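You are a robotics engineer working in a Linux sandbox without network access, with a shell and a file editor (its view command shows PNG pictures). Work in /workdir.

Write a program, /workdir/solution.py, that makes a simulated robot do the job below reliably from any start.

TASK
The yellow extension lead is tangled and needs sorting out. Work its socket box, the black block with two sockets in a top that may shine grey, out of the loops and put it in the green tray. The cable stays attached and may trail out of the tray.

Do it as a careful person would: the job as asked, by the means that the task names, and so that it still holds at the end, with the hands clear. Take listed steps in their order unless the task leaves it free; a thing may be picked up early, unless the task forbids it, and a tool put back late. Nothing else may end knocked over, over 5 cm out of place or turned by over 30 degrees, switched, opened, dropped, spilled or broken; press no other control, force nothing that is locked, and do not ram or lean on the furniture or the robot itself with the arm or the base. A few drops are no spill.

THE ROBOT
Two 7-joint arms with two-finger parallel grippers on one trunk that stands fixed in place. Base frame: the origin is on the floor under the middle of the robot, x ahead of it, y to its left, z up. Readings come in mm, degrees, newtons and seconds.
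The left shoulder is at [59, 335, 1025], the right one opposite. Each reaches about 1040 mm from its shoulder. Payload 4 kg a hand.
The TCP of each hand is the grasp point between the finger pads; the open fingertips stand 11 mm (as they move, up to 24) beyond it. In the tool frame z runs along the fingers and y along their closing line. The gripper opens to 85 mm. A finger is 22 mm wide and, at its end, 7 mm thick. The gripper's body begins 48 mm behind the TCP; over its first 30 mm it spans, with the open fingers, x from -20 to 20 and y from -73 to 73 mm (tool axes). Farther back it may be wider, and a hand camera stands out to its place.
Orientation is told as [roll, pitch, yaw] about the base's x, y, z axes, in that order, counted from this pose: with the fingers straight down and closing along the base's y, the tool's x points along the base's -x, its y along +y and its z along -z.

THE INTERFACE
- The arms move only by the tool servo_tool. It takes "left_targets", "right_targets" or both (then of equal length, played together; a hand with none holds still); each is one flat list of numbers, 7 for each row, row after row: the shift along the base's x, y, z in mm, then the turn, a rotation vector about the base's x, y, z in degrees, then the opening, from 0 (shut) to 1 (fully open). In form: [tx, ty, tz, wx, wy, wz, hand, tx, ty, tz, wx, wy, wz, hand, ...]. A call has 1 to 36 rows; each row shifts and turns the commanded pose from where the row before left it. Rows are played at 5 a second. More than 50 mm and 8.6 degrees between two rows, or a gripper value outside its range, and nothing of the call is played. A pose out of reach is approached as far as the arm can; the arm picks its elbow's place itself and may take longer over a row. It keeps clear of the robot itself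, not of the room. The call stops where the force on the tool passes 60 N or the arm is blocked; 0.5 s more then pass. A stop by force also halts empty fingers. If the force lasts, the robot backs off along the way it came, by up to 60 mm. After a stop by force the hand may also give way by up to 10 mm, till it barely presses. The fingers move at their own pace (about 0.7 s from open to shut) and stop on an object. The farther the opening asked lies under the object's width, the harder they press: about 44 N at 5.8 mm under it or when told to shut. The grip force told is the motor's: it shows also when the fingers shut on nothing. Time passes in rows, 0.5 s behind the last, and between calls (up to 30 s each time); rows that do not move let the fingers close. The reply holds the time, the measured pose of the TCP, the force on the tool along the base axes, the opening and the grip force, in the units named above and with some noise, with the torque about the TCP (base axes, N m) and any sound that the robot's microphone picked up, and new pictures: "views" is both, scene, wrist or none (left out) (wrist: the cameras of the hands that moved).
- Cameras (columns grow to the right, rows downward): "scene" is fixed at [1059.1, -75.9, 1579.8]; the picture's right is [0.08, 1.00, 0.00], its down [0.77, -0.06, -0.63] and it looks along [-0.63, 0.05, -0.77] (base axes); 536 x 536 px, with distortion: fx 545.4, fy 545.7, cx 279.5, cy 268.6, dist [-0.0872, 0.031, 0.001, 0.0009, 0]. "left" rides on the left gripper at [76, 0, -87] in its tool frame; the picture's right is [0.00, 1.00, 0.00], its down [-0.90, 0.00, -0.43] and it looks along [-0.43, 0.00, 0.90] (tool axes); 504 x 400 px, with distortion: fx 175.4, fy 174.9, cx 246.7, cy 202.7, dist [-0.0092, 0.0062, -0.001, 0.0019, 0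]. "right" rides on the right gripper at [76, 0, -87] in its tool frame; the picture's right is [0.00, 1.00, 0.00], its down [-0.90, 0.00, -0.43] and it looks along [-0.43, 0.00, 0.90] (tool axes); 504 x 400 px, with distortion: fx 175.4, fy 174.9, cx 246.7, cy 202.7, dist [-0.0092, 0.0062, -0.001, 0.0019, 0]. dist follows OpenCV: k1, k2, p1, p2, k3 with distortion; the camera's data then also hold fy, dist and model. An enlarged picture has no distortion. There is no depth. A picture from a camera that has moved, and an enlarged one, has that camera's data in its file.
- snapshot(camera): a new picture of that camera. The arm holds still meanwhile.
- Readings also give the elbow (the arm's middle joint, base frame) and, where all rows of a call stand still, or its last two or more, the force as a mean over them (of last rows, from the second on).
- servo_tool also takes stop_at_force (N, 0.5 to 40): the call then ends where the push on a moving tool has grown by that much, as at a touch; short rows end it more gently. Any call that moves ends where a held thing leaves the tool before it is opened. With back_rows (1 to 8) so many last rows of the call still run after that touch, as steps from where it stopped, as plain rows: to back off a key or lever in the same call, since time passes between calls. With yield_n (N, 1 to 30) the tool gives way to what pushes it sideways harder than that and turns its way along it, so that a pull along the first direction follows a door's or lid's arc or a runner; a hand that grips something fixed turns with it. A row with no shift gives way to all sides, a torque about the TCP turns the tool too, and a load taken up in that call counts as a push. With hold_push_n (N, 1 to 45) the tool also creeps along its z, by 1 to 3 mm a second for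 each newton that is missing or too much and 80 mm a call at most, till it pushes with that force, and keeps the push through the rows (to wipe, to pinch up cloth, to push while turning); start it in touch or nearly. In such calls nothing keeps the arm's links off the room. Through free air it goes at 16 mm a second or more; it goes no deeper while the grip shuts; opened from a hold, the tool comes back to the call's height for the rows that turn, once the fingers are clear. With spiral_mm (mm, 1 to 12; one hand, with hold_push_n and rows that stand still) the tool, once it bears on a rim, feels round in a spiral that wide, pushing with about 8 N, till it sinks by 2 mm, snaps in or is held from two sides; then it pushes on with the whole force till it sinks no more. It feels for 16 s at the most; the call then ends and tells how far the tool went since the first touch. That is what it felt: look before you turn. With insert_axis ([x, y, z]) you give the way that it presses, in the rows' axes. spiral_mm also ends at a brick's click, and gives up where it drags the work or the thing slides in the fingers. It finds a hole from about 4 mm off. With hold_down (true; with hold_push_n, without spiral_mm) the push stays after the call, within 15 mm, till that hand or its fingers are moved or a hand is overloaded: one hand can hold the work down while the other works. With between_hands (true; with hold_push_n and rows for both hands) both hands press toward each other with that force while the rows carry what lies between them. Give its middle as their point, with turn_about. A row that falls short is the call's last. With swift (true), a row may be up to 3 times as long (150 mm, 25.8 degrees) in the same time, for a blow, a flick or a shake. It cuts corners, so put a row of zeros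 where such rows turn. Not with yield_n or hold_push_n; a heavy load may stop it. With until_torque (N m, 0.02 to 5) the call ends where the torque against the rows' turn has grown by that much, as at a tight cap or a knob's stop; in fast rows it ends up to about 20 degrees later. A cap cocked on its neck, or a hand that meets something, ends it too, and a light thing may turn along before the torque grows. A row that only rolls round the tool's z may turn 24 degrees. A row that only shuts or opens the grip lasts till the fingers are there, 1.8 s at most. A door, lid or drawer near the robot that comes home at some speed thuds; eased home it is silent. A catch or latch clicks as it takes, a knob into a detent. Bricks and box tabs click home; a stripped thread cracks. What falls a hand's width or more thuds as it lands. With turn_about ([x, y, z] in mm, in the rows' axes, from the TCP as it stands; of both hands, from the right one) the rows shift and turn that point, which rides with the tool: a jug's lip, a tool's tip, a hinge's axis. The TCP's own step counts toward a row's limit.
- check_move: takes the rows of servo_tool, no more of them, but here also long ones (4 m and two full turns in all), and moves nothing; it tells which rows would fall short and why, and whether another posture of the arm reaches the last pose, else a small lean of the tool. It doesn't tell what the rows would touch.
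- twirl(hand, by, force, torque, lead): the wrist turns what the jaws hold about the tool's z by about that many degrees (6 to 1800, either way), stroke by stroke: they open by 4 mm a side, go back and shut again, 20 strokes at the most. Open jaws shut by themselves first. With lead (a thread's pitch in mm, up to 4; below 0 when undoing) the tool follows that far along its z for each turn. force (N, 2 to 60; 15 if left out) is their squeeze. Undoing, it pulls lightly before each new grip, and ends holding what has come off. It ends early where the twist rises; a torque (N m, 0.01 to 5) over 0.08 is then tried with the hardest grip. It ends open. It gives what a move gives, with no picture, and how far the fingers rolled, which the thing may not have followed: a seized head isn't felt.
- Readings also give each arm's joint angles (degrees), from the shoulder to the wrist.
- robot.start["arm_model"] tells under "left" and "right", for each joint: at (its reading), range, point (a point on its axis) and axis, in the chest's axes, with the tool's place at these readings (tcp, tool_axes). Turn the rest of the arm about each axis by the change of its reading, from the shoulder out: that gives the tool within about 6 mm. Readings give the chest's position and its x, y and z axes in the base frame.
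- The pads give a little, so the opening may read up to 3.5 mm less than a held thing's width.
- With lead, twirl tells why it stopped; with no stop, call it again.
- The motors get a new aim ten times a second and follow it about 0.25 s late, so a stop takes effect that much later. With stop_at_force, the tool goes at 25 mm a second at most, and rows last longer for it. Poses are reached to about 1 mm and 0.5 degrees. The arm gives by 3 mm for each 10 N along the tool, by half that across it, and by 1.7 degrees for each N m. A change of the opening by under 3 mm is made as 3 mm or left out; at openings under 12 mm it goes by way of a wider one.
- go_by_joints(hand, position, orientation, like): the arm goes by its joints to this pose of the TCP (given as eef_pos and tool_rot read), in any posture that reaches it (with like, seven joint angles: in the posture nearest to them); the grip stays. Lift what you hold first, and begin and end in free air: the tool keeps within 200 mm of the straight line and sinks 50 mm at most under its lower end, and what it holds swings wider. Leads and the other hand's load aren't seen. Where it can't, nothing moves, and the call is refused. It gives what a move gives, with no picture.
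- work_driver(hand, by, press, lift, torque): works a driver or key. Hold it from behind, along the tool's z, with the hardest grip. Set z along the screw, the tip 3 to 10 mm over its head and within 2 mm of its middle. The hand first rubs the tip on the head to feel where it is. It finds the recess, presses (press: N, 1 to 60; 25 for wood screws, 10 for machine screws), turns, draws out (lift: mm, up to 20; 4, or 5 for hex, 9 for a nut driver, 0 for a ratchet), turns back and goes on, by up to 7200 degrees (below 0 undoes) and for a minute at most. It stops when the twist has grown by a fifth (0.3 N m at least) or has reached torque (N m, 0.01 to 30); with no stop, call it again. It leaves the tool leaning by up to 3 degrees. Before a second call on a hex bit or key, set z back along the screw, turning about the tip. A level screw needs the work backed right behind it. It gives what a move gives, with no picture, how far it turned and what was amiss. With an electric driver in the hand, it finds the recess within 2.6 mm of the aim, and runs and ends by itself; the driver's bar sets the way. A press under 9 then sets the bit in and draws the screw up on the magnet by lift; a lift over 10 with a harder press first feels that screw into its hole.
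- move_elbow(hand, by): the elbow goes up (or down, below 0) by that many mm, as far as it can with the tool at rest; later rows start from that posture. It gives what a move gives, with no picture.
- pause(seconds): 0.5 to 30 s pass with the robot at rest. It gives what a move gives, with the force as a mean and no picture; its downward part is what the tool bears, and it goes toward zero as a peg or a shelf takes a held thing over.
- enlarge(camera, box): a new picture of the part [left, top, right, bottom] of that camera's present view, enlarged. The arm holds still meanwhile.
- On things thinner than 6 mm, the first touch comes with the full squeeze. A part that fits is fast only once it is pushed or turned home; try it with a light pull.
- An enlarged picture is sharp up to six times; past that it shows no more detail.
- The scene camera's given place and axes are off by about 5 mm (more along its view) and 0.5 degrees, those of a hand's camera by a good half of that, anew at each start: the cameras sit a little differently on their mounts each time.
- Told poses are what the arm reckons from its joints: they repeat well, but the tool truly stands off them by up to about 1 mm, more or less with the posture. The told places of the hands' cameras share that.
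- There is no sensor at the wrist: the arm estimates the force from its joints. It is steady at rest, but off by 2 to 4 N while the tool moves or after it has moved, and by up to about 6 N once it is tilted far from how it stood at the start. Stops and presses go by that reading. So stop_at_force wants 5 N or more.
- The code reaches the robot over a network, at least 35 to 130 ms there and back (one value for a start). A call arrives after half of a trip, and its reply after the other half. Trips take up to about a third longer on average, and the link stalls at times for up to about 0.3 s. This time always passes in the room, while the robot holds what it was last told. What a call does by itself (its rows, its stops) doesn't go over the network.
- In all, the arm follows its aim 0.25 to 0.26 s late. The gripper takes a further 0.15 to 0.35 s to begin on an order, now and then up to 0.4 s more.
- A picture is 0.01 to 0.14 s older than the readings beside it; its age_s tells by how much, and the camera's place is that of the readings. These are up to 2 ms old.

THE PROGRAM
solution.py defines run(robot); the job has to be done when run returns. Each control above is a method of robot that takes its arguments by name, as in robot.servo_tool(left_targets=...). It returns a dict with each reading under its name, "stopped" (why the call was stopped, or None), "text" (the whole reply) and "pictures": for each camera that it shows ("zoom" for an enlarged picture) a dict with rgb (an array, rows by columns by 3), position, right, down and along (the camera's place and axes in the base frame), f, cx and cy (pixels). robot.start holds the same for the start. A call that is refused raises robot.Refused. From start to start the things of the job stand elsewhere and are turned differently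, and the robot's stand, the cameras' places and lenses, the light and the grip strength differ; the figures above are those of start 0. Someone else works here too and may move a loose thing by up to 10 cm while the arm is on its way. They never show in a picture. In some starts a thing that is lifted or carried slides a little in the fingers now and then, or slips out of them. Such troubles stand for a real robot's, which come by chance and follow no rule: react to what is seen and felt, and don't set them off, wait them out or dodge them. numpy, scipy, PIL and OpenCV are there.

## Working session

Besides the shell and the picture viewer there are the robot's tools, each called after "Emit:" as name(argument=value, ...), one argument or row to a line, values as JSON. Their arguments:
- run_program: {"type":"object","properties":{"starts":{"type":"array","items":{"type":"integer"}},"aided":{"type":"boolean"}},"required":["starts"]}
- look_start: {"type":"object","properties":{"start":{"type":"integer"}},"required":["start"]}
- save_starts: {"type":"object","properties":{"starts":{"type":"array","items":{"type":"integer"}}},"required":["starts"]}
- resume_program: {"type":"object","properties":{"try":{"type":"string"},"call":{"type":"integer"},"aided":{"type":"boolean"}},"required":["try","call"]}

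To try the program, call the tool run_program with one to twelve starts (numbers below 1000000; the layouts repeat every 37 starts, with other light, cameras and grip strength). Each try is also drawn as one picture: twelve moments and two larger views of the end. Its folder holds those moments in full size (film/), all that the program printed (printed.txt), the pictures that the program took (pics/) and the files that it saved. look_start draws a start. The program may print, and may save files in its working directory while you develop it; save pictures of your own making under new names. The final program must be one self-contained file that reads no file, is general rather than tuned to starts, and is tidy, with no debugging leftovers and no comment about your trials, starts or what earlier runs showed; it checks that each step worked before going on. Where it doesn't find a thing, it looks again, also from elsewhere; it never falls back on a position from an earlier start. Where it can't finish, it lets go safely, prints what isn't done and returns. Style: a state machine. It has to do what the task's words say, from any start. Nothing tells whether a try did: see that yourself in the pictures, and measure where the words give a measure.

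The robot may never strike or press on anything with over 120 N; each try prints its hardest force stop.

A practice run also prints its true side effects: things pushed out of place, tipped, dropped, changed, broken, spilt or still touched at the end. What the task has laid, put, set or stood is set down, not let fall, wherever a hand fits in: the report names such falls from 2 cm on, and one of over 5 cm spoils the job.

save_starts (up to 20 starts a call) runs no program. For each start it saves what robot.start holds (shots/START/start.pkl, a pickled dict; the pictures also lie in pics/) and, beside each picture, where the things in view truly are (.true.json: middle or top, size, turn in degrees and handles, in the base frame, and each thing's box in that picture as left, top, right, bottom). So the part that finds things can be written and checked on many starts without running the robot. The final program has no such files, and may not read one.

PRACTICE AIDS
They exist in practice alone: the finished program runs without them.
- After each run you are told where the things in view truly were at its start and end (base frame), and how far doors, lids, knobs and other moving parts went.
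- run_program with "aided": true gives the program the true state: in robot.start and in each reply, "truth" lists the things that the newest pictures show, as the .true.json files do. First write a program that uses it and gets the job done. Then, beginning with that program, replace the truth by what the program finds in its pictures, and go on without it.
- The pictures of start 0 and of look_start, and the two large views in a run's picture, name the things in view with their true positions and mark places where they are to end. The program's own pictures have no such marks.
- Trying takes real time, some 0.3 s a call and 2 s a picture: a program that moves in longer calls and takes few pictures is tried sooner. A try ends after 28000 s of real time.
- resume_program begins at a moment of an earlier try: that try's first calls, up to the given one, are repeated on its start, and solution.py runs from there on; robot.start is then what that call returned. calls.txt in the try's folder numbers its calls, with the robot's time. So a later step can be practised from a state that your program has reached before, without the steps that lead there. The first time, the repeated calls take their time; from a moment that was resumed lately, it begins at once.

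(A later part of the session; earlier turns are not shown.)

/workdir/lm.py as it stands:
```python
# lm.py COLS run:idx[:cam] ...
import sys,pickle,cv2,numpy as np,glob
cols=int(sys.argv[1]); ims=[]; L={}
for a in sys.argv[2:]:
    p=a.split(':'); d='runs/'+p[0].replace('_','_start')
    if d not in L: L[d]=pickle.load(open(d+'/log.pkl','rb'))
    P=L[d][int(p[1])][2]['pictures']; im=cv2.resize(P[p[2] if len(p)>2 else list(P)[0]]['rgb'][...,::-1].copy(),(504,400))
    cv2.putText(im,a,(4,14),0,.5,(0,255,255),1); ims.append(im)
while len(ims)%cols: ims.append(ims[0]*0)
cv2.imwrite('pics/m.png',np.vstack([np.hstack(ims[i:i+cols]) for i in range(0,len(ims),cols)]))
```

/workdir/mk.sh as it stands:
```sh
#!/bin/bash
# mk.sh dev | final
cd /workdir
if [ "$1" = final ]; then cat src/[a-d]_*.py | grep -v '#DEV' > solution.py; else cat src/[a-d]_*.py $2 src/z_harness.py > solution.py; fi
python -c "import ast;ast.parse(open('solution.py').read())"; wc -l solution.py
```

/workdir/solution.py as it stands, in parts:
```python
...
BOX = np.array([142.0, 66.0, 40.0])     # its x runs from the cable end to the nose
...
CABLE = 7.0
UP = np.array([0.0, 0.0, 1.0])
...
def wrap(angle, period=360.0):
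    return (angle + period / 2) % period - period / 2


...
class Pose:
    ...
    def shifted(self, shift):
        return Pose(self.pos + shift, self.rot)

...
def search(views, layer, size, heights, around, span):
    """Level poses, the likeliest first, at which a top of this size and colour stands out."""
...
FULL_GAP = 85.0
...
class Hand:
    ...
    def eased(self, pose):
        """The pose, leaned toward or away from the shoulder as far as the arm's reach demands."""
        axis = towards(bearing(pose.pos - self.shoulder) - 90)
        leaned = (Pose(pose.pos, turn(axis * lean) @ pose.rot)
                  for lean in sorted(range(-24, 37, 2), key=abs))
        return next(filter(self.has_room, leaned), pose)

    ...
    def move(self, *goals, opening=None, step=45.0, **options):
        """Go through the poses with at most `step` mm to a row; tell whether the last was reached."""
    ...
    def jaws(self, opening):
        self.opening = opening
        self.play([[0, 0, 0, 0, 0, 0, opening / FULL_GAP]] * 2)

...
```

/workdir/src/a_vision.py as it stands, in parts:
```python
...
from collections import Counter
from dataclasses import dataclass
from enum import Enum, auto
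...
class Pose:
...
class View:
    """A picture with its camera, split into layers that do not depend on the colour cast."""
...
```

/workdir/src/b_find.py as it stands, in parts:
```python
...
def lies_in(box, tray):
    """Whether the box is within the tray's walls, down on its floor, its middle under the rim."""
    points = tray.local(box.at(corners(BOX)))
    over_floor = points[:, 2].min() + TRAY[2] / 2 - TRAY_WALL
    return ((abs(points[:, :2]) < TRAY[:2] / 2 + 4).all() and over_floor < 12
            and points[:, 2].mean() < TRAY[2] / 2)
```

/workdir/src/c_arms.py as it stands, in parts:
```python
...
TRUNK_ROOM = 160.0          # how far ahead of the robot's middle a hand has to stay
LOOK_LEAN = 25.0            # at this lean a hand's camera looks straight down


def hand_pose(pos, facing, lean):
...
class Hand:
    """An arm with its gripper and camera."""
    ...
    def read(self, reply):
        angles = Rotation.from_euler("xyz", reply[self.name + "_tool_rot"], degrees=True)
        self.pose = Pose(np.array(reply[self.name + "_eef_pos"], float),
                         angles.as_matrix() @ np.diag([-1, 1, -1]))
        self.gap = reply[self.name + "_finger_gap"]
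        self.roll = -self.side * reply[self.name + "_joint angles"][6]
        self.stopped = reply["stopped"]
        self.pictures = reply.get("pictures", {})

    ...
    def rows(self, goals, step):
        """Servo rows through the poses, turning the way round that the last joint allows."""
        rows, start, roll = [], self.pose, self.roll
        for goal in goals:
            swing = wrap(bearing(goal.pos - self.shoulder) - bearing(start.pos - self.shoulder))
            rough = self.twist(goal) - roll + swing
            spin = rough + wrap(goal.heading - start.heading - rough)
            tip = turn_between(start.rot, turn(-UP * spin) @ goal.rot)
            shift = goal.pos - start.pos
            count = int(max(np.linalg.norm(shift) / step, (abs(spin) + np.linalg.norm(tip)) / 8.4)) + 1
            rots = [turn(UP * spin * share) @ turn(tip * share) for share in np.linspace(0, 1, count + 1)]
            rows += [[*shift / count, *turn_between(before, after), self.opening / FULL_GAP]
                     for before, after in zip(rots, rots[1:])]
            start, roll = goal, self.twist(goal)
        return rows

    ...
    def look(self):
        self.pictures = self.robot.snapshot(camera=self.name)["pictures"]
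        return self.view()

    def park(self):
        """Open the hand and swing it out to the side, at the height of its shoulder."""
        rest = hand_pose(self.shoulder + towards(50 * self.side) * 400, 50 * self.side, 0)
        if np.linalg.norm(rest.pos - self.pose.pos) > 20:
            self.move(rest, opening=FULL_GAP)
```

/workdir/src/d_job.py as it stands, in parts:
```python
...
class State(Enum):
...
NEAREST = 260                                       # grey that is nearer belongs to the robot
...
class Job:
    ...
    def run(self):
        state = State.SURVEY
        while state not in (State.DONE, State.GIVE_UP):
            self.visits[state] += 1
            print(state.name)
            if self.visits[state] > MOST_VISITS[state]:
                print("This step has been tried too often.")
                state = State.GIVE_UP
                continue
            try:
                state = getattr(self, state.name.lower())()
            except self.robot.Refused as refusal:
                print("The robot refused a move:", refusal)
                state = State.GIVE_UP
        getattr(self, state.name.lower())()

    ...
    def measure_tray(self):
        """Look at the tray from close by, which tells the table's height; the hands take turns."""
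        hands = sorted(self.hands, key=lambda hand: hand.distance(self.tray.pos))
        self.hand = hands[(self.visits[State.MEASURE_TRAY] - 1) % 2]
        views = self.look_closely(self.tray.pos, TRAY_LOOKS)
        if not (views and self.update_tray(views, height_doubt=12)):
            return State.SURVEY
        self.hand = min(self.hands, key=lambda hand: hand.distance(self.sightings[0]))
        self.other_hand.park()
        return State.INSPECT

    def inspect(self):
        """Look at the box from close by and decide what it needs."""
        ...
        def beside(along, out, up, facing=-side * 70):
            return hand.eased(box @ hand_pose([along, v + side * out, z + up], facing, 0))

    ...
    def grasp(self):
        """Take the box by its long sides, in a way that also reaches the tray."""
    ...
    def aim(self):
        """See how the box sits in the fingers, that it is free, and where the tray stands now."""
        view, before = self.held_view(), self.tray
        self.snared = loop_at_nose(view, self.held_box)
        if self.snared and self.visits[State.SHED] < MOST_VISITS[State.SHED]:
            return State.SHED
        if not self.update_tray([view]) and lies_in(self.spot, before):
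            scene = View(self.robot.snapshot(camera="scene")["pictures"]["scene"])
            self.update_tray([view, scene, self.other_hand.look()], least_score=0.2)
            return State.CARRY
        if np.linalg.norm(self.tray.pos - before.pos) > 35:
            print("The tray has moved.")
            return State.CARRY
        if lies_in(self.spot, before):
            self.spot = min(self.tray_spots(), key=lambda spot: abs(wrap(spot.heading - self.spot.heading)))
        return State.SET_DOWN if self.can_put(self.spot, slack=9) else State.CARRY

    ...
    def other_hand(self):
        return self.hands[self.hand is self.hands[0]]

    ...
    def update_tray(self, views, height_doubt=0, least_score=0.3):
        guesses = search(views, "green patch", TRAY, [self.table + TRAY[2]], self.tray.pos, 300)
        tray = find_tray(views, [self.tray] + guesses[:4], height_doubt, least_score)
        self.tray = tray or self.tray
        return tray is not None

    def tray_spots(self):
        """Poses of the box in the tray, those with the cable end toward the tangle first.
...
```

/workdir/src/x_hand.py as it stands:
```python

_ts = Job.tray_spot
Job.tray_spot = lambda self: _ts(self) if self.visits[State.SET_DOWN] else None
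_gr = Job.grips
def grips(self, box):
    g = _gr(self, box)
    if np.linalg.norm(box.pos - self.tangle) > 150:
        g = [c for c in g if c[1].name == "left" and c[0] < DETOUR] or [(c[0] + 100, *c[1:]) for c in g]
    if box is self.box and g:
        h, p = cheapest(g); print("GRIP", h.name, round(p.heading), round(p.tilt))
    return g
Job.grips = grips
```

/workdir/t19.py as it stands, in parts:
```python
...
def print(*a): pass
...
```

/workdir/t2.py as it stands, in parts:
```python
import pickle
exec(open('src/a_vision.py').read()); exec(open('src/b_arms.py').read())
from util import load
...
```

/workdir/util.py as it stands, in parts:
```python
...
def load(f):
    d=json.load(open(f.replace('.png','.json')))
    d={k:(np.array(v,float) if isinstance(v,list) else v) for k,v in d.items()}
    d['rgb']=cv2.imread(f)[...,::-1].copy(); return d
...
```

```bash
cd /workdir && cat > t25.py <<'E'
import pickle,os,numpy as np,glob,re
J={}
for s in sorted(int(x) for x in os.listdir('shots')):
    st=pickle.load(open(f'shots/{s}/start.pkl','rb'))
    J[s]={h:(np.round(st[h+'_joint angles']).astype(int).tolist(),np.round(st[h+'_eef_pos']).astype(int).tolist(),np.round(st[h+'_elbow']).astype(int).tolist()) for h in('left','right')}
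print(st['arm_model']['right']['range'])
for h in ('right','left'):
    A=np.array([v[h][0] for v in J.values()]); print(h,A.min(0),np.median(A,0),A.max(0),'neg j2:',(A[:,1]<0).sum(),len(A))
    for key in (lambda s:J[s][h][0][1],lambda s:J[s][h][0][2],lambda s:-J[s][h][0][2]):
        for s in sorted(J,key=key)[:5]: print('  ',s,*J[s][h])
        print()
st=pickle.load(open('runs/046_start447/log.pkl','rb'))[0][2]; print(st['left_joint angles'],st['left_eef_pos'],st['left_elbow'])
# postures on the way in earlier runs
for f in sorted(glob.glob('runs/0[3-9]*/full.txt')):
    for h in 'rl':
        A=np.array([eval(re.findall(r'\[.*?\]',l)[3]) for l in open(f) if l.startswith('   #') and l.split()[2]==h])
        if len(A) and (A[:,1].min()<-5 or abs(A[:,0]).max()>100 or abs(A[:,2]).max()>130): print(f,h,A.min(0)[:3],A.max(0)[:3])
E
python t25.py
```

```text
[[-175.0, 175.0], [-126.0, 126.0], [-175.0, 175.0], [2.0, 145.0], [-175.0, 175.0], [-117.0, 117.0], [-175.0, 175.0]]
right [ -52    5  -85   65  -32   68 -156] [-23.5  32.  -49.   84.   23.   80.  141. ] [ 47  44  81  99  40  92 152] neg j2: 0 180
   10 [-47, 5, -1, 96, 0, 79, -133] [300, -582, 1072] [83, -363, 1444]
   156 [-43, 5, 2, 96, 0, 78, -135] [309, -574, 1070] [85, -361, 1444]
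   339 [-44, 5, 1, 95, 0, 80, -135] [307, -574, 1079] [84, -360, 1444]
   348 [-26, 5, 15, 97, -1, 78, -139] [332, -548, 1069] [95, -353, 1444]
   380 [-46, 5, 1, 96, 0, 79, -133] [300, -583, 1075] [84, -362, 1444]

   2 [-42, 38, -85, 91, 38, 86, 136] [462, -286, 1031] [241, -510, 1360]
   349 [-43, 38, -85, 91, 38, 86, 136] [460, -289, 1033] [239, -511, 1360]
   389 [-42, 38, -85, 91, 38, 86, 136] [462, -286, 1035] [239, -508, 1362]
   164 [-43, 33, -83, 86, 33, 89, 141] [459, -291, 1068] [218, -492, 1380]
   224 [-39, 40, -82, 92, 40, 83, 133] [471, -273, 1008] [261, -505, 1351]

   204 [43, 32, 81, 95, -32, 81, -138] [468, -388, 1018] [235, -184, 1379]
   241 [40, 32, 80, 94, -32, 81, -137] [473, -398, 1015] [243, -190, 1377]
   352 [47, 27, 70, 94, -26, 77, -152] [475, -331, 1016] [201, -195, 1398]
   19 [41, 20, 66, 95, -19, 77, -152] [452, -375, 1036] [179, -238, 1418]
   313 [32, 32, 56, 87, -27, 76, -153] [532, -347, 987] [258, -215, 1378]

left [ -46  -48  -86   52  -33   69 -161] [ -8.   26.  -37.5  84.   16.   79.  146. ] [137  49  82  94  48 100 162] neg j2: 2 180
   340 [137, -48, 82, 93, 47, 94, 126] [470, 272, 1029] [292, 530, 1314]
   115 [130, -45, 76, 90, 44, 100, 130] [449, 307, 1079] [255, 547, 1328]
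   152 [1, 10, -22, 91, 4, 80, 156] [412, 205, 1078] [130, 335, 1440]
   334 [4, 11, -22, 88, 4, 82, 154] [418, 190, 1085] [140, 331, 1438]
   153 [-2, 12, -29, 88, 6, 82, 153] [418, 192, 1085] [142, 339, 1437]

   270 [-46, 38, -86, 93, 38, 86, 137] [453, 300, 1031] [229, 519, 1361]
   117 [-34, 27, -83, 88, 27, 88, 132] [412, 205, 1085] [208, 444, 1402]
   232 [-32, 28, -82, 88, 27, 88, 130] [414, 198, 1084] [215, 441, 1400]
   236 [-32, 28, -82, 88, 28, 88, 130] [414, 199, 1081] [215, 442, 1400]
   1 [-39, 48, -80, 83, 47, 87, 140] [534, 328, 990] [295, 532, 1310]

   340 [137, -48, 82, 93, 47, 94, 126] [470, 272, 1029] [292, 530, 1314]
   115 [130, -45, 76, 90, 44, 100, 130] [449, 307, 1079] [255, 547, 1328]
   299 [26, 36, 67, 80, -33, 85, -141] [537, 422, 1020] [291, 228, 1361]
   114 [36, 24, 64, 90, -22, 80, -150] [482, 380, 1039] [211, 231, 1405]
   226 [40, 29, 64, 78, -25, 89, -158] [519, 316, 1073] [225, 206, 1392]

[132.3, -45.0, 78.8, 91.0, 44.3, 97.2, 129.1] [456.9, 294.5, 1061.2] [265.0, 540.1, 1327.1]
runs/032_start50/full.txt l [ 64 -42  74] [ 83 -23 118]
runs/032_start52/full.txt l [ 63 -31  32] [ 76  13 101]
runs/032_start55/full.txt l [ 73 -32  26] [ 79  16 101]
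runs/033_start56/full.txt l [ 81 -55  45] [121  18  73]
runs/033_start74/full.txt l [ 57 -25   5] [ 80  12 112]
runs/036_start114/full.txt l [ 64 -38  86] [ 89 -19 129]
runs/036_start115/full.txt l [ 72 -38  95] [ 93 -17 134]
runs/036_start119/full.txt r [-59 -10 -50] [-35   8 -30]
runs/036_start119/full.txt l [-37  -7 -34] [35 20 28]
runs/036_start122/full.txt r [-12 -24 -49] [ 92  78 116]
runs/036_start156/full.txt l [ 66 -25  38] [ 80  18 112]
runs/036_start167/full.txt l [ 78 -48  21] [102  15  81]
runs/043_start235/full.txt r [-14 -28 -41] [ 79  79 108]
runs/043_start307/full.txt l [-70 -13 -57] [-59  16 -26]
runs/044_start204/full.txt r [-45 -31 -73] [ 88  75 102]
runs/044_start225/full.txt l [-13 -26  39] [ 80  21 112]
runs/045_start407/full.txt r [-13 -27 -23] [ 78  73 108]
runs/045_start407/full.txt l [ 70 -32  20] [ 77  14 100]
runs/045_start413/full.txt l [ 63 -26  20] [ 80  17 111]
runs/045_start414/full.txt r [-14 -28 -50] [ 77  74 107]
runs/045_start419/full.txt r [-13 -27 -50] [ 78  83 108]
runs/045_start419/full.txt l [ 72 -30  21] [ 80  16 104]
runs/046_start447/full.txt l [ 67 -85  77] [176 -17 134]
```

```bash
cd /workdir && python - <<'E'
p='src/c_arms.py'; s=open(p).read()
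s=s.replace('''        self.roll = -self.side * reply[self.name + "_joint angles"][6]
''','''        self.joints = reply[self.name + "_joint angles"]
''')
s=s.replace('''        angles = Rotation.from_euler("xyz", reply[self.name + "_tool_rot"], degrees=True)
        self.pose = Pose(np.array(reply[self.name + "_eef_pos"], float),
                         angles.as_matrix() @ np.diag([-1, 1, -1]))
''','''        self.angles = reply[self.name + "_tool_rot"]
        rot = Rotation.from_euler("xyz", self.angles, degrees=True).as_matrix() @ np.diag([-1, 1, -1])
        self.pose = Pose(np.array(reply[self.name + "_eef_pos"], float), rot)
''')
s=s.replace("rows, start, roll = [], self.pose, self.roll","rows, start, roll = [], self.pose, -self.side * self.joints[6]")
s+='''
    def unwind(self):
        """Bring round an arm that leans backward at its shoulder, where it would soon meet a stop."""
        if self.joints[1] < 0 and abs(self.joints[0]) > 45:
            self.park()
            with suppress(self.robot.Refused):
                self.read(self.robot.go_by_joints(hand=self.name, position=self.pose.pos.tolist(),
                                                  orientation=list(self.angles), like=PARKED_JOINTS))
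'''
s=s.replace('''LOOK_LEAN = 25.0            # at this lean a hand's camera looks straight down
''','''LOOK_LEAN = 25.0            # at this lean a hand's camera looks straight down
PARKED_JOINTS = [-50, 12, 0, 95, 0, 73, 0]
''')
open(p,'w').write(s)
p='src/a_vision.py'; s=open(p).read()
s=s.replace("from dataclasses import","from contextlib import suppress\nfrom dataclasses import")
open(p,'w').write(s)
p='src/d_job.py'; s=open(p).read()
s=s.replace('''            self.hand = hand
        pose = self.box @ grip
''','''            self.hand = hand
        hand.unwind()
        pose = self.box @ grip
''')
s=s.replace('''            self.other_hand.park()
        views = []
''','''            self.other_hand.park()
        self.hand.unwind()
        views = []
''')
s=s.replace('''        if not self.update_tray([view]) and lies_in(self.spot, before):
            scene = View(self.robot.snapshot(camera="scene")["pictures"]["scene"])
            self.update_tray([view, scene, self.other_hand.look()], least_score=0.2)
            return State.CARRY
''','''        into_tray = lies_in(self.spot, before)
        if not self.update_tray([view], least_score=0.4) and into_tray:
            scene = View(self.robot.snapshot(camera="scene")["pictures"]["scene"])
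            self.update_tray([view, scene, self.other_hand.look()], least_score=0.2)
            if np.linalg.norm(self.tray.pos - before.pos) < 20:
                self.tray = before      # borne out, and measured better from close by
''')
s=s.replace('''        if lies_in(self.spot, before):
            self.spot = min''','''        if into_tray:
            self.spot = min''')
open(p,'w').write(s)
E
cat > src/x_flip.py <<'E'

_mt = Job.measure_tray
def measure_tray(self):
    r = _mt(self)
    h = self.hands[0]
    if self.visits[State.MEASURE_TRAY] == 1:
        h.park()
        h.read(self.robot.go_by_joints(hand="right", position=h.pose.pos.tolist(), orientation=list(h.angles), like=[80, -25, 110, 95, 20, 75, 0]))
        print("FLIP", np.round(h.joints))
    return r
Job.measure_tray = measure_tray
_uw = Hand.unwind
def unwind(self):
    j = self.joints
    _uw(self)
    if j is not self.joints: print("UNWIND", self.name, np.round(j[:3]), np.round(self.joints[:3]))
Hand.unwind = unwind
E
cat src/x_hand.py src/x_flip.py > /tmp/x.py; ./mk.sh dev /tmp/x.py; python lm.py 2 046_451:21 046_451:34 046_451:35:scene 046_451:36:right
```

```text
1004 solution.py
```

View /workdir/pics/m.png

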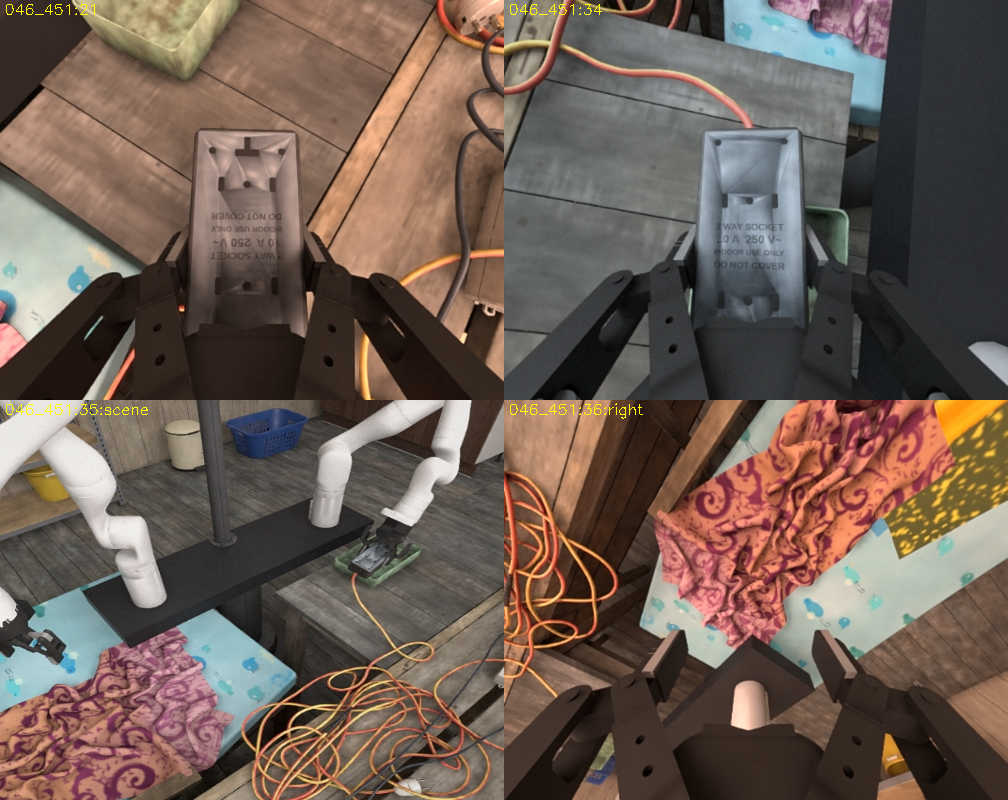

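Emit:
run_program(
  starts=[447,451,115,340,114,156,167,235],
  aided=true,
)

```text
start 447: the program ran to its end; ended at 156 s after 47 calls; force stops 0; side effects: none; picture: runs/047_start447/film.png
truly, at the start (base frame, mm): black socket box middle [733.0, -224.0, 754.0], turned -157.0 degrees; pale green tray middle [474.0, 431.0, 742.0], turned -73.0 degrees
truly, at the end (base frame, mm): black socket box middle [477.0, 455.0, 757.0], turned -79.0 degrees; pale green tray middle [476.0, 429.0, 742.0], turned -74.0 degrees
truly, parts that move: tool drawer slides from 0 (shut) to 260 (open) mm: 0 at the start, 0 to 0 on the way, 0 at the end
SURVEY MEASURE_TRAY UNWIND left [132. -45.  79.] [-48.  14.   2.] FLIP [ 81. -24. 115.  95.  22.  76. -20.] INSPECT UNWIND right [ 81. -24. 115.] [-49.  14.   2.] UNLOOP INSPECT GRASP GRIP right 0 45 LIFT CARRY AIM SET_DOWN INSPECT GRASP GRIP left 0 35 LIFT CARRY AIM SET_DOWN INSPECT The socket box is out of the loops and lies in the tray. | tilt 169 | short: 0

start 451: the program ran to its end; ended at 147 s after 47 calls; force stops 0; side effects: none; picture: runs/047_start451/film.png
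truly, at the start (base frame, mm): black socket box middle [683.0, -224.0, 754.0], turned -157.0 degrees; pale green tray middle [322.0, 295.0, 742.0], turned -86.0 degrees; cream plug of the power strip middle [686.0, 465.0, 743.0], turned -139.0 degrees
truly, at the end (base frame, mm): black socket box middle [318.0, 327.0, 756.0], turned -81.0 degrees; pale green tray middle [325.0, 292.0, 742.0], turned -85.0 degrees
truly, parts that move: tool drawer slides from 0 (shut) to 260 (open) mm: 0 at the start, 0 to 0 on the way, 0 at the end
SURVEY MEASURE_TRAY FLIP [ 81. -24. 116.  95.  22.  75. -19.] INSPECT UNWIND right [ 81. -24. 116.] [-48.  14.   3.] UNLOOP INSPECT GRASP GRIP right 0 35 LIFT CARRY AIM SET_DOWN INSPECT GRASP GRIP left 180 35 LIFT CARRY AIM SET_DOWN INSPECT The socket box is out of the loops and lies in the tray. | tilt 170 | short: 0

start 115: the program ran to its end; ended at 164 s after 47 calls; force stops 0; side effects: none; picture: runs/047_start115/film.png
truly, at the start (base frame, mm): black socket box middle [733.0, -224.0, 754.0], turned -157.0 degrees; pale green tray middle [426.0, 379.0, 742.0], turned 125.0 degrees; long orange lead middle [772.0, -283.0, 730.0]
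truly, at the end (base frame, mm): black socket box middle [422.0, 401.0, 757.0], turned -73.0 degrees; pale green tray middle [428.0, 378.0, 742.0], turned 125.0 degrees
truly, parts that move: tool drawer slides from 0 (shut) to 260 (open) mm: 0 at the start, 0 to 0 on the way, 0 at the end
SURVEY MEASURE_TRAY UNWIND left [130. -45.  76.] [-48.  14.   3.] FLIP [ 82. -24. 116.  95.  22.  75. -20.] INSPECT UNWIND right [ 82. -24. 116.] [-48.  15.   3.] UNLOOP INSPECT GRASP GRIP right 0 35 LIFT CARRY AIM SET_DOWN INSPECT GRASP GRIP left 0 35 LIFT CARRY AIM SET_DOWN INSPECT The socket box is out of the loops and lies in the tray. | tilt 169 | short: 0

start 340: the program ran to its end; ended at 165 s after 50 calls; force stops 0; side effects: none; picture: runs/047_start340/film.png
truly, at the start (base frame, mm): black socket box middle [683.0, -224.0, 754.0], turned -157.0 degrees; pale green tray middle [322.0, 295.0, 742.0], turned -86.0 degrees; long orange lead middle [722.0, -283.0, 730.0]; cream plug of the power strip middle [686.0, 465.0, 743.0], turned -139.0 degrees
truly, at the end (base frame, mm): black socket box middle [321.0, 323.0, 756.0], turned -72.0 degrees; pale green tray middle [326.0, 292.0, 742.0], turned -85.0 degrees
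truly, parts that move: tool drawer slides from 0 (shut) to 260 (open) mm: 0 at the start, 0 to 0 on the way, 0 at the end
SURVEY MEASURE_TRAY UNWIND left [137. -48.  82.] [-48.  14.   2.] FLIP [ 81. -24. 116.  95.  22.  75. -20.] INSPECT UNWIND right [ 81. -24. 116.] [-49.  14.   3.] UNLOOP INSPECT GRASP GRIP right 0 35 LIFT CARRY AIM SET_DOWN INSPECT INSPECT GRASP GRIP left 0 35 LIFT CARRY AIM SET_DOWN INSPECT The socket box is out of the loops and lies in the tray. | tilt 170 | short: 3

start 114: the program ran to its end; ended at 152 s after 46 calls; force stops 0; side effects: none; picture: runs/047_start114/film.png
truly, at the start (base frame, mm): black socket box middle [733.0, -224.0, 754.0], turned -157.0 degrees; pale green tray middle [474.0, 431.0, 742.0], turned -73.0 degrees; cream plug of the power strip middle [736.0, 465.0, 743.0], turned -139.0 degrees; long orange lead middle [772.0, -283.0, 730.0]; tool drawer middle [453.0, 294.0, 606.0], slid to 0.0 (shut 0.0, open 260.0)
truly, at the end (base frame, mm): black socket box middle [475.0, 452.0, 757.0], turned -79.0 degrees; pale green tray middle [477.0, 428.0, 742.0], turned -73.0 degrees
truly, parts that move: tool drawer slides from 0 (shut) to 260 (open) mm: 0 at the start, 0 to 0 on the way, 0 at the end
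SURVEY MEASURE_TRAY FLIP [ 82. -23. 116.  95.  22.  75. -20.] INSPECT UNWIND right [ 82. -23. 116.] [-49.  14.   2.] UNLOOP INSPECT GRASP GRIP right 0 45 LIFT CARRY AIM SET_DOWN INSPECT GRASP GRIP left 0 35 UNWIND left [ 90. -19. 129.] [-48.  14.   2.] LIFT CARRY AIM SET_DOWN INSPECT The socket box is out of the loops and lies in the tray. | tilt 169 | short: 0

start 156: the program ran to its end; ended at 143 s after 45 calls; force stops 0; side effects: none; picture: runs/047_start156/film.png
truly, at the start (base frame, mm): black socket box middle [733.0, -324.0, 754.0], turned -157.0 degrees; pale green tray middle [479.0, 309.0, 742.0], turned 75.0 degrees; cream plug of the power strip middle [736.0, 365.0, 743.0], turned -139.0 degrees; tool drawer middle [453.0, 194.0, 606.0], slid to 0.0 (shut 0.0, open 260.0)
truly, at the end (base frame, mm): black socket box middle [487.0, 336.0, 755.0], turned -90.0 degrees; pale green tray middle [482.0, 305.0, 742.0], turned 76.0 degrees; tape drawer middle [453.0, 731.0, 606.0], slid to 0.0 (shut 0.0, open 260.0)
truly, parts that move: tool drawer slides from 0 (shut) to 260 (open) mm: 0 at the start, 0 to 0 on the way, 0 at the end; tape drawer slides from 0 (shut) to 260 (open) mm: 0 at the start, 0 to 0 on the way, 0 at the end
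SURVEY MEASURE_TRAY FLIP [ 81. -23. 115.  96.  22.  75. -19.] INSPECT UNWIND right [ 81. -23. 115.] [-49.  14.   2.] UNLOOP INSPECT GRASP GRIP right 0 35 LIFT CARRY AIM SET_DOWN INSPECT GRASP GRIP left 0 35 LIFT CARRY AIM SET_DOWN INSPECT The socket box is out of the loops and lies in the tray. | tilt 171 | short: 0

start 167: the program ran to its end; ended at 152 s after 47 calls; force stops 0; side effects: none; picture: runs/047_start167/film.png
truly, at the start (base frame, mm): black socket box middle [683.0, -274.0, 754.0], turned -157.0 degrees; pale green tray middle [329.0, 19.0, 742.0], turned -96.0 degrees; long orange lead middle [722.0, -333.0, 730.0]
truly, at the end (base frame, mm): black socket box middle [322.0, 54.0, 755.0], turned -90.0 degrees; pale green tray middle [332.0, 14.0, 742.0], turned -95.0 degrees
truly, parts that move: tool drawer slides from 0 (shut) to 260 (open) mm: 0 at the start, 0 to 0 on the way, 0 at the end
SURVEY MEASURE_TRAY FLIP [ 82. -24. 116.  95.  22.  75. -20.] INSPECT UNWIND right [ 82. -24. 116.] [-48.  14.   3.] UNLOOP INSPECT GRASP GRIP right 0 35 LIFT CARRY AIM SET_DOWN INSPECT GRASP GRIP left 180 35 LIFT CARRY AIM SET_DOWN INSPECT The socket box is out of the loops and lies in the tray. | tilt 158 | short: 1

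start 235: the program ran to its end; ended at 188 s after 55 calls; force stops 0; side effects: none; picture: runs/047_start235/film.png
truly, at the start (base frame, mm): black socket box middle [733.0, -224.0, 754.0], turned -157.0 degrees; pale green tray middle [385.0, 353.0, 742.0], turned -72.0 degrees; long orange lead middle [772.0, -283.0, 730.0]; tool drawer middle [453.0, 294.0, 606.0], slid to 0.0 (shut 0.0, open 260.0); cream plug of the power strip middle [736.0, 465.0, 743.0], turned -139.0 degrees
truly, at the end (base frame, mm): black socket box middle [388.0, 375.0, 757.0], turned -73.0 degrees; pale green tray middle [389.0, 351.0, 742.0], turned -72.0 degrees
truly, parts that move: tool drawer slides from 0 (shut) to 260 (open) mm: 0 at the start, 0 to 0 on the way, 0 at the end
SURVEY MEASURE_TRAY FLIP [ 82. -24. 115.  95.  22.  75. -20.] INSPECT UNWIND right [ 82. -24. 115.] [-49.  14.   2.] UNLOOP INSPECT GRASP GRIP right 0 35 LIFT CARRY AIM SET_DOWN INSPECT GRASP GRIP left 0 35 LIFT CARRY AIM SET_DOWN INSPECT SURVEY MEASURE_TRAY INSPECT The socket box is out of the loops and lies in the tray. | tilt 169 | short: 3
```

```bash
cd /workdir && tail -42 runs/047_start235/full.txt | cut -c1-190; echo =====; grep -B3 -A3 '!!' runs/047_start340/full.txt | cut -c1-190; echo ====; grep -B3 -A3 '!!' runs/047_start167/full.txt | cut -c1-190;  grep -A14 '#28' runs/047_start340/full.txt | cut -c1-190
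```

```text
tray (array([383., 355., 740.]), 108) [0.58 0.58 0.14 0.15 0.19]
SET_DOWN
   #38 t=131.0 l [377, 376, 817] [0, 34, -60] [-1, -1, -2] 67.0 [32, 41, 26, 113, 12, 52, -138] 
        T  box [373.0, 382.0, 807.0] 118 178
   #39 t=134.4 l [377, 376, 757] [0, 33, -60] [-2, 1, 1] 67.0 [30, 49, 23, 114, 10, 43, -140] stopped in row 14 (left hand): the force on the tool changed by as much as was asked; the comman
        T  box [374.0, 382.0, 748.0] 119 178
held [374. 382. 747.] 119 1 0.74
   #40 t=136.3 l [377, 376, 758] [0, 34, -59] [-1, 1, 1] 85.3 [30, 49, 24, 113, 10, 44, -140] 
        T  box [383.0, 381.0, 756.0] 111 170
        T tray [389.0, 351.0, 742.0] 108 0
   #41 t=138.5 l [389, 357, 860] [0, 33, -59] [-3, 2, -2] 85.3 [34, 37, 26, 108, 11, 60, -138] 
        T  box [388.0, 375.0, 757.0] 107 169
INSPECT
   #42 t=144.6 l [385, 430, 863] [0, 30, -139] [-2, 0, 0] 85.3 [-53, 47, -83, 145, 92, 72, -135] 
   !! left hand out of reach, approached as far as the arm can: row 11 (row 11: joint 4 at its end (1 is at the shoulder); short by 7.0 mm and 7.0 degrees)
   #43 t=145.4 l [386, 429, 864] [0, 30, -140] [-2, 1, -1] 85.3 [-54, 48, -86, 145, 91, 74, -133] 
   !! left hand out of reach, approached as far as the arm can: row 1 (row 1: joint 4 at its end (1 is at the shoulder); short by 6.0 mm and 6.0 degrees)
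   #44 t=146.3 l [388, 429, 865] [0, 29, -144] [-2, 1, -1] 85.3 [-57, 48, -86, 145, 92, 70, -128] 
   !! left hand out of reach, approached as far as the arm can: row 1 (row 1: joint 4 at its end (1 is at the shoulder); short by 2.0 mm and 4.0 degrees)
box [384. 379. 756.] 105 8 0.89 0.15
box [389. 389. 722.] 134 3 0.26 -0.01
box [374. 373. 743.] 50 2 0.33 -0.05
box [418. 425. 775.] 17 3 0.35 -0.04
SURVEY
   #45 t=149.7 l [530, 250, 1025] [0, 35, 170] [-2, 2, -1] 85.3 [-50, 48, -105, 116, 79, 68, -68] 
   #46 t=153.5 r [533, -254, 1026] [0, 35, -170] [-3, 1, 0] 85.3 [-6, 5, -15, 117, 2, 24, -1] 
tray (array([393., 352., 749.]), 109) [0.47 0.47 0.12 0.07]
MEASURE_TRAY
   #48 t=159.9 l [314, 640, 1024] [0, 0, -130] [-2, 1, 0] 85.3 [-97, 54, -105, 93, 53, 100, -54] 
   #49 t=162.9 r [389, 232, 939] [0, 25, -116] [-3, 1, -1] 85.3 [42, 39, -28, 82, 25, 40, -13] 
   #50 t=164.9 r [318, 311, 939] [0, 25, -116] [-2, 2, 0] 85.3 [56, 43, -24, 72, 27, 44, -22] 
tray (array([390., 352., 740.]), 108) [0.64 0.64 0.64 0.05]
   #51 t=172.1 r [316, -640, 1025] [0, 0, 130] [-1, 0, 1] 85.3 [-15, 17, 47, 95, -13, 73, 14] 
INSPECT
   #52 t=177.2 l [389, 536, 867] [0, 25, 103] [-3, 2, 1] 85.3 [-84, 92, -113, 102, 65, 99, 53] 
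   #53 t=178.7 l [310, 435, 856] [0, 25, 103] [-1, 3, -1] 85.3 [-88, 92, -115, 126, 61, 91, 34] 
   #54 t=179.9 l [428, 400, 857] [0, 25, 103] [-4, 2, -1] 85.3 [-71, 90, -110, 113, 68, 87, 32] 
box [392. 375. 761.] 107 9 0.72 0.32
strands 0 0
tray (array([392., 351., 740.]), 109) [0.6  0.6  0.11 0.03 0.11]
   #55 t=187.8 l [313, 641, 1024] [0, 0, -130] [-3, 0, -1] 85.3 [-98, 52, -101, 93, 51, 97, -51] 
The socket box is out of the loops and lies in the tray.
=====
   #46 t=154.1 l [329, 298, 861] [0, 29, -67] [-1, 0, -3] 85.2 [43, 29, 21, 119, 12, 55, -144] 
INSPECT
   #47 t=156.5 l [335, 349, 864] [0, 28, -125] [-3, 0, -1] 85.2 [34, 15, 8, 145, 59, 30, -136] 
   !! left hand out of reach, approached as far as the arm can: row 8 (row 8: joint 4 at its end (1 is at the shoulder); short by 6.0 mm and 6.0 degrees)
   #48 t=157.6 l [334, 349, 863] [0, 28, -125] [-2, 0, 0] 85.2 [20, 15, -8, 145, 64, 34, -141] 
   !! left hand out of reach, approached as far as the arm can: row 1 (row 1: joint 4 at its end (1 is at the shoulder); short by 5.0 mm and 7.0 degrees)
   #49 t=158.6 l [334, 349, 864] [0, 28, -126] [-2, 0, -3] 85.2 [10, 16, -20, 145, 66, 36, -144] 
   !! left hand out of reach, approached as far as the arm can: row 1 (row 1: joint 4 at its end (1 is at the shoulder); short by 1.0 mm and 7.0 degrees)
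box [317. 326. 752.] 108 10 0.87 0.19
strands 0 0
tray (array([325., 294., 740.]), 95) [0.72 0.59 0.07 0.72 0.12]
====
   #43 t=136.0 l [324, 79, 864] [4, 29, 93] [0, 1, -1] 85.1 [-23, 37, -60, 131, 14, 17, 48] 
INSPECT
   #44 t=137.7 l [284, 83, 864] [1, 27, 115] [1, 1, -3] 85.1 [-1, 18, -43, 145, -1, -2, 28] 
   !! left hand out of reach, approached as far as the arm can: row 4 (row 4: joint 4 at its end (1 is at the shoulder); short by 10.0 mm and 6.0 degrees)
   #45 t=143.1 l [249, -8, 857] [0, 25, 177] [0, -1, 0] 85.1 [39, 40, -60, 123, -108, -64, 39] 
   #46 t=144.5 l [314, 95, 858] [-3, 22, 176] [0, -3, 0] 85.1 [14, 34, -64, 133, -107, -55, 54] 
box [321.  55. 756.] 91 17 0.65 0.44
   #28 t=105.3 r [528, 162, 754] [0, 27, -57] [2, 0, 0] 66.0 [15, 82, -69, 51, 45, 67, 68] stopped in row 15 (right hand): the force on the tool changed by as much as was asked; the commande
        T  box [527.0, 164.0, 740.0] 123 180
held [526. 165. 740.] 123 2 0.77
   #29 t=107.2 r [528, 162, 754] [0, 27, -57] [0, 1, 0] 85.5 [15, 82, -69, 51, 45, 67, 68] 
        T  box [530.0, 150.0, 740.0] 98 180
   #30 t=109.3 r [536, 146, 860] [0, 27, -57] [2, 0, -1] 85.2 [14, 74, -70, 48, 40, 76, 68] 
        T  box [565.0, 47.0, 740.0] 62 180
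INSPECT
   #31 t=112.1 r [395, 83, 860] [0, 25, -133] [1, -1, 0] 85.2 [42, 31, -14, 112, 36, 15, -39] 
   #32 t=114.0 r [521, 73, 850] [0, 25, -133] [0, 0, 0] 85.2 [24, 41, -24, 96, 34, 23, -21] 
   #33 t=115.4 r [486, 189, 849] [0, 25, -133] [-1, 0, 0] 85.2 [40, 46, -19, 83, 32, 30, -29] 
box [563.  48. 742.] 61 4 0.85 0.49
INSPECT
   #34 t=118.3 r [421, -12, 861] [0, 25, -142] [1, -1, 0] 85.2 [37, 26, -8, 121, 35, 10, -38] 
   #35 t=120.3 r [543, -43, 853] [0, 25, -143] [1, -1, 0] 85.2 [13, 36, -24, 106, 35, 18, -24] 
```

```bash
cd /workdir && python - <<'E'
p='src/d_job.py'; s=open(p).read()
s=s.replace("            print(state.name)\n","            print(state.name)  #DEV\n")
s=s.replace('print("This step has been tried too often.")','print(f"The step {state.name} has been tried too often.")')
open(p,'w').write(s)
E
./mk.sh final; sed -n '/- the job$/,$p' solution.py | sed -n 1,260p
```

```text
920 solution.py
# ---------------------------------------------------------------- the job

class State(Enum):
    SURVEY = auto()
    MEASURE_TRAY = auto()
    INSPECT = auto()
    UNLOOP = auto()
    GRASP = auto()
    LIFT = auto()
    CARRY = auto()
    AIM = auto()
    SHED = auto()
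    SET_DOWN = auto()
    DONE = auto()
    GIVE_UP = auto()


MOST_VISITS = {State.SURVEY: 6, State.MEASURE_TRAY: 6, State.INSPECT: 25, State.UNLOOP: 6,
               State.GRASP: 9, State.LIFT: 9, State.CARRY: 15, State.AIM: 15, State.SHED: 3,
               State.SET_DOWN: 8}
NEAREST = 260                                       # grey that is nearer belongs to the robot
VANTAGES = ((-10, 480), (25, 420), (-25, 400))      # outward bearing and distance from a shoulder
BOX_LOOKS = ((-150, 40, 120), (-70, -60, 110), (-10, 45, 110))      # the TCP, from the thing
TRAY_LOOKS = ((-110, -50, 190), (-70, 50, 190))
DETOUR = 100                                        # cost of a grip that cannot reach the tray
CARRY_HEIGHT = TRAY[2] + BOX[2] / 2 + 35            # of the box's middle over the table


class Job:
    def __init__(self, robot):
        self.robot = robot
        self.hands = [Hand(robot, "right"), Hand(robot, "left")]
        self.hand = self.hands[0]
        self.visits = Counter()
        self.tray = self.box = None
        self.sightings = []     # places where the box may be, still to be inspected
        self.strands = None     # what lies on the box
        self.empty_pinches = 0  # what the fingers miss time after time is no strand
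        self.tangle = None      # where the cable leads
        self.held = None        # the box's pose in the frame of the hand that holds it
        self.snared = False     # whether a loop has come along with it
        self.spot = None        # where the box is to be set down

    def run(self):
        state = State.SURVEY
        while state not in (State.DONE, State.GIVE_UP):
            self.visits[state] += 1
            if self.visits[state] > MOST_VISITS[state]:
                print(f"The step {state.name} has been tried too often.")
                state = State.GIVE_UP
                continue
            try:
                state = getattr(self, state.name.lower())()
            except self.robot.Refused as refusal:
                print("The robot refused a move:", refusal)
                state = State.GIVE_UP
        getattr(self, state.name.lower())()

    # -------- states

    def survey(self):
        """Sight the tray and the box from afar, from new places each time."""
        if self.visits[State.SURVEY] == 1:
            scene = self.robot.start["pictures"]["scene"]
        else:
            angle, distance = VANTAGES[(self.visits[State.SURVEY] - 2) % len(VANTAGES)]
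            for hand in (self.hand, self.other_hand):
                facing = angle * hand.side
                hand.move(hand_pose(hand.shoulder + towards(facing) * distance, facing, 35),
                          opening=FULL_GAP, views="wrist")
            scene = self.robot.snapshot(camera="scene")["pictures"]["scene"]
        views = [View(scene)] + [hand.view() for hand in self.hands]
        span = 650
        guesses = search(views, "green patch", TRAY, np.arange(640, 900, 25), (550, 0), span)
        tray = find_tray(views, guesses[:4], height_doubt=15, least_score=0.2)
        if tray is None:
            return State.SURVEY
        self.tray, self.sightings = tray, []
        for guess in search(views, "grey", BOX, self.table + np.array([40, 60]), (NEAREST + span, 0), span):
            new = all(np.linalg.norm(guess.pos - place) > 120 for place in self.sightings)
            if new and guess.pos[0] > NEAREST + BOX[1] / 2 and self.plan_looks(guess.pos, BOX_LOOKS):
                self.sightings.append(guess.pos)
        return State.MEASURE_TRAY if self.sightings else State.SURVEY

    def measure_tray(self):
        """Look at the tray from close by, which tells the table's height; the hands take turns."""
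        hands = sorted(self.hands, key=lambda hand: hand.distance(self.tray.pos))
        self.hand = hands[(self.visits[State.MEASURE_TRAY] - 1) % 2]
        views = self.look_closely(self.tray.pos, TRAY_LOOKS)
        if not (views and self.update_tray(views, height_doubt=12)):
            return State.SURVEY
        self.hand = min(self.hands, key=lambda hand: hand.distance(self.sightings[0]))
        self.other_hand.park()
        return State.INSPECT

    def inspect(self):
        """Look at the box from close by and decide what it needs."""
        place = self.sightings.pop(0)
        views = self.look_closely(place, BOX_LOOKS)
        self.box = find_box(views, place, self.table + np.arange(30, 81, 10)) if views else None
        if self.box is None:
            return State.INSPECT if self.sightings else State.SURVEY
        self.sightings = [self.box.pos]
        if np.linalg.norm((self.box.pos - place)[:2]) > 60:
            return State.INSPECT
        if self.tangle is None:
            self.tangle = self.box.pos
        self.strands = strands_on(views, self.box)
        if np.linalg.norm(self.box.pos - self.tray.pos) > 150:
            return State.UNLOOP if len(self.strands) > 40 and self.empty_pinches < 3 else State.GRASP
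        for view in views:
            view.hide(self.box.at(corners(BOX + 4)))
        if not self.update_tray(views):
            return State.SURVEY
        return State.DONE if lies_in(self.box, self.tray) else State.GRASP

    def unloop(self):
        """Pinch the strands that lie on the box, lift them over its nose and lay them down there.

        They spring back, so they are first drawn well past the nose to gain slack,
        then eased against it, and the open hand backs away from them as it rises.
        """
        hand, box = self.hand, self.box.levelled()
        (u, v, z), facing, opening = pinch_place(self.strands)
        side, nose = np.sign(v), BOX[0] / 2

        def beside(along, out, up, facing=-side * 70):
            return hand.eased(box @ hand_pose([along, v + side * out, z + up], facing, 0))

        if hand.move(beside(u, 0, 75, facing), beside(u, 0, 40, facing), opening=opening):
            hand.move(beside(u, 0, 4, facing), step=10, stop_at_force=10)
            hand.jaws(0)
        if hand.opening == 0 and 1.5 < hand.gap < 4 * CABLE:
            square = -side * 90
            hand.move(beside(u + 3, 0, 45, facing), beside(nose + 12, 0, 50, square),
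                      beside(nose + 20, 0, 2, square), beside(nose + 58, -20, -9, square), step=12)
            hand.move(beside(nose + 22, 3, -12, square), beside(nose + 8, 15, -13), step=8)
            hand.jaws(FULL_GAP)
            hand.move(beside(nose - 2, 15, -7), beside(nose - 25, 15, 80), step=12)
        else:
            self.empty_pinches += hand.gap <= 1.5
            hand.jaws(opening)
            hand.move(beside(u, 0, 80, facing), step=12)
        return State.INSPECT

    def grasp(self):
        """Take the box by its long sides, in a way that also reaches the tray."""
        choice = cheapest(self.grips(self.box))
        if choice is None:
            print("The socket box is out of reach.")
            return State.GIVE_UP
        hand, grip = choice
        if hand is not self.hand:
            self.hand.park()
            self.hand = hand
        hand.unwind()
        pose = self.box @ grip
        hand.move(hand.eased(pose.shifted(UP * 110)), pose.shifted(UP * 60), opening=FULL_GAP, views="wrist")
        box, score = fit([hand.view()], box_edges, self.box, [3, 3, 1.5, 1, 1, 2])
        if score < 0.45 or np.linalg.norm(box.pos - self.box.pos) > 10:
            return State.INSPECT
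        if hand.move(box @ grip, step=10, stop_at_force=10):
            hand.jaws(0)
        if not self.holding:
            self.let_go()
            return State.INSPECT
        self.held = grip.inverse()
        return State.LIFT

    def lift(self):
        """Lift the box; out of the tangle so high that the strands against its nose drop off."""
        box = self.held_box.levelled()
        path = [box.shifted(UP * 80)]
        if np.linalg.norm(box.pos - self.tangle) < 150:
            inward = Pose(self.tangle + towards(box.heading) * 28, box.rot)
            path = [box.shifted(UP * 20), inward.shifted(UP * 75), inward.shifted(UP * 135)]
        self.move_box(*path, step=10)
        return State.CARRY if self.holding else self.lost()

    def carry(self):
        """Bring the box, nose first, to just short of its place."""
        self.spot = self.tray_spot() or self.handover_spot()
        if self.spot is None:
            print("There is no place within reach to set the socket box down.")
            return State.GIVE_UP
        height, box = self.table + CARRY_HEIGHT, self.held_box
        short = towards(self.spot.heading) * 70 + towards(bearing(self.spot.pos - self.tangle)) * 60
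        path = [self.spot.shifted(-short).at_height(height)]
        corner = self.bench_corner()
        if corner.local(box.pos)[0] < -150:
            halfway = Pose.level((box.pos + corner.pos) / 2, corner.heading)
            path[:0] = [halfway.at_height(height + 40), corner.at_height(height)]
        self.move_box(*path, step=18, views="wrist")
        return State.AIM if self.holding else self.lost()

    def aim(self):
        """See how the box sits in the fingers, that it is free, and where the tray stands now."""
        view, before = self.held_view(), self.tray
        self.snared = loop_at_nose(view, self.held_box)
        if self.snared and self.visits[State.SHED] < MOST_VISITS[State.SHED]:
            return State.SHED
        into_tray = lies_in(self.spot, before)
        if not self.update_tray([view], least_score=0.4) and into_tray:
            scene = View(self.robot.snapshot(camera="scene")["pictures"]["scene"])
            self.update_tray([view, scene, self.other_hand.look()], least_score=0.2)
            if np.linalg.norm(self.tray.pos - before.pos) < 20:
                self.tray = before      # borne out, and measured better from close by
        if np.linalg.norm(self.tray.pos - before.pos) > 35:
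            print("The tray has moved.")
            return State.CARRY
        if into_tray:
            self.spot = min(self.tray_spots(), key=lambda spot: abs(wrap(spot.heading - self.spot.heading)))
        return State.SET_DOWN if self.can_put(self.spot, slack=9) else State.CARRY

    def shed(self):
        """Draw the box back and up and swing its nose aside, out of a loop that has come along."""
        raised = self.held_box.levelled() @ Pose.level([-70, 0, 140], 0)
        swung = raised @ Pose.level([0, 0, 0], 65 * (-1) ** self.visits[State.SHED])
        if self.can_put(swung, slack=25):
            self.move_box(raised, swung, raised, step=15)
        return State.CARRY if self.holding else self.lost()

    def set_down(self):
        """Lower the box until it is borne, and let go only if it has come all the way down."""
        touched = False
        if self.move_box(self.spot.shifted(UP * (TRAY[2] + 20)), step=15):
            self.move_box(self.spot.shifted(-UP * 15), step=5, stop_at_force=8, views="wrist")
            touched = bool(self.hand.stopped)
        if not self.holding:
            return self.lost()
        if touched:
            self.held_view()
        box = self.held_box
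        if touched and box.at(corners(BOX))[:, 2].min() < self.table + 20:
            self.let_go()
            self.sightings = [box.pos]
            return State.INSPECT
        self.move_box(box.levelled().at_height(self.table + CARRY_HEIGHT), step=15)
        return State.CARRY

    def done(self):
        self.hand.park()
        if self.snared:
            print("Not quite done: the socket box lies in the tray, but a loop has come along.")
        else:
            print("The socket box is out of the loops and lies in the tray.")

    def give_up(self):
        if self.holding:
            self.hand.move(self.hand.pose.at_height(self.table + 10), step=5, stop_at_force=8)
        self.let_go()
        print("Not done: the socket box has not been seen to lie in the green tray.")

    # -------- helpers

    @property
    def other_hand(self):
        return self.hands[self.hand is self.hands[0]]

    @property
```

```bash
cd /workdir && for f in runs/0[2-4]*/full.txt; do awk -v f=$f '/^UNLOOP/{u=1} /^INSPECT/{u=0} u&&/stopped/{print f": "substr($0,1,200)}' $f; done | head; python - <<'E'
p='src/d_job.py'; s=open(p).read()
a=s.index('        if hand.move(beside(u, 0, 75, facing)'); b=s.index('    def grasp(self)')
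s=s[:a]+'''        if hand.move(beside(u, 0, 75, facing), beside(u, 0, 40, facing), opening=opening):
            hand.move(beside(u, 0, 4, facing), step=10, stop_at_force=10)
            hand.jaws(0)
            self.empty_pinches += hand.gap <= 1.5
        if hand.opening == 0 and 1.5 < hand.gap < 4 * CABLE:
            square = -side * 90
            hand.move(beside(u + 3, 0, 45, facing), beside(nose + 12, 0, 50, square),
                      beside(nose + 20, 0, 2, square), beside(nose + 58, -20, -9, square), step=12)
            if not hand.stopped:
                hand.move(beside(nose + 22, 3, -12, square), beside(nose + 8, 15, -13), step=8)
                hand.jaws(FULL_GAP)
                hand.move(beside(nose - 2, 15, -7), beside(nose - 25, 15, 80), step=12)
                return State.INSPECT
        hand.jaws(opening)
        hand.move(hand.eased(hand.pose.shifted(UP * 75)), step=12)
        return State.INSPECT

'''+s[b:]
s=s.replace('''        for guess in search(views, "grey", BOX, self.table + np.array([40, 60]), (NEAREST + span, 0), span):
''','''        tops = self.table + np.array([40, 60])
        for guess in search(views, "grey", BOX, tops, (NEAREST + span, 0), span):
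''')
s=s.replace('''        hand.move(hand.eased(pose.shifted(UP * 110)), pose.shifted(UP * 60), opening=FULL_GAP, views="wrist")
''','''        hand.move(hand.eased(pose.shifted(UP * 110)), pose.shifted(UP * 60),
                  opening=FULL_GAP, views="wrist")
''')
s=s.replace('''            self.spot = min(self.tray_spots(), key=lambda spot: abs(wrap(spot.heading - self.spot.heading)))
''','''            heading = self.spot.heading
            self.spot = min(self.tray_spots(), key=lambda spot: abs(wrap(spot.heading - heading)))
''')
s=s.replace('''        self.empty_pinches = 0  # what the fingers miss time after time is no strand
''','''        self.empty_pinches = 0  # how often the fingers have felt no strand where one was seen
''')
open(p,'w').write(s)
E
./mk.sh final; awk 'length>104{print FNR": "$0}' solution.py
```

```text
924 solution.py
205:         if all(np.linalg.norm((point - pose.pos)[:2]) > 60 or abs(wrap(heading - pose.heading, 180)) > 45
497:             rots = [turn(UP * spin * share) @ turn(tip * share) for share in np.linspace(0, 1, count + 1)]
896:         return self.hand.move(*[self.hand.eased(pose @ self.held.inverse()) for pose in poses], **options)
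```

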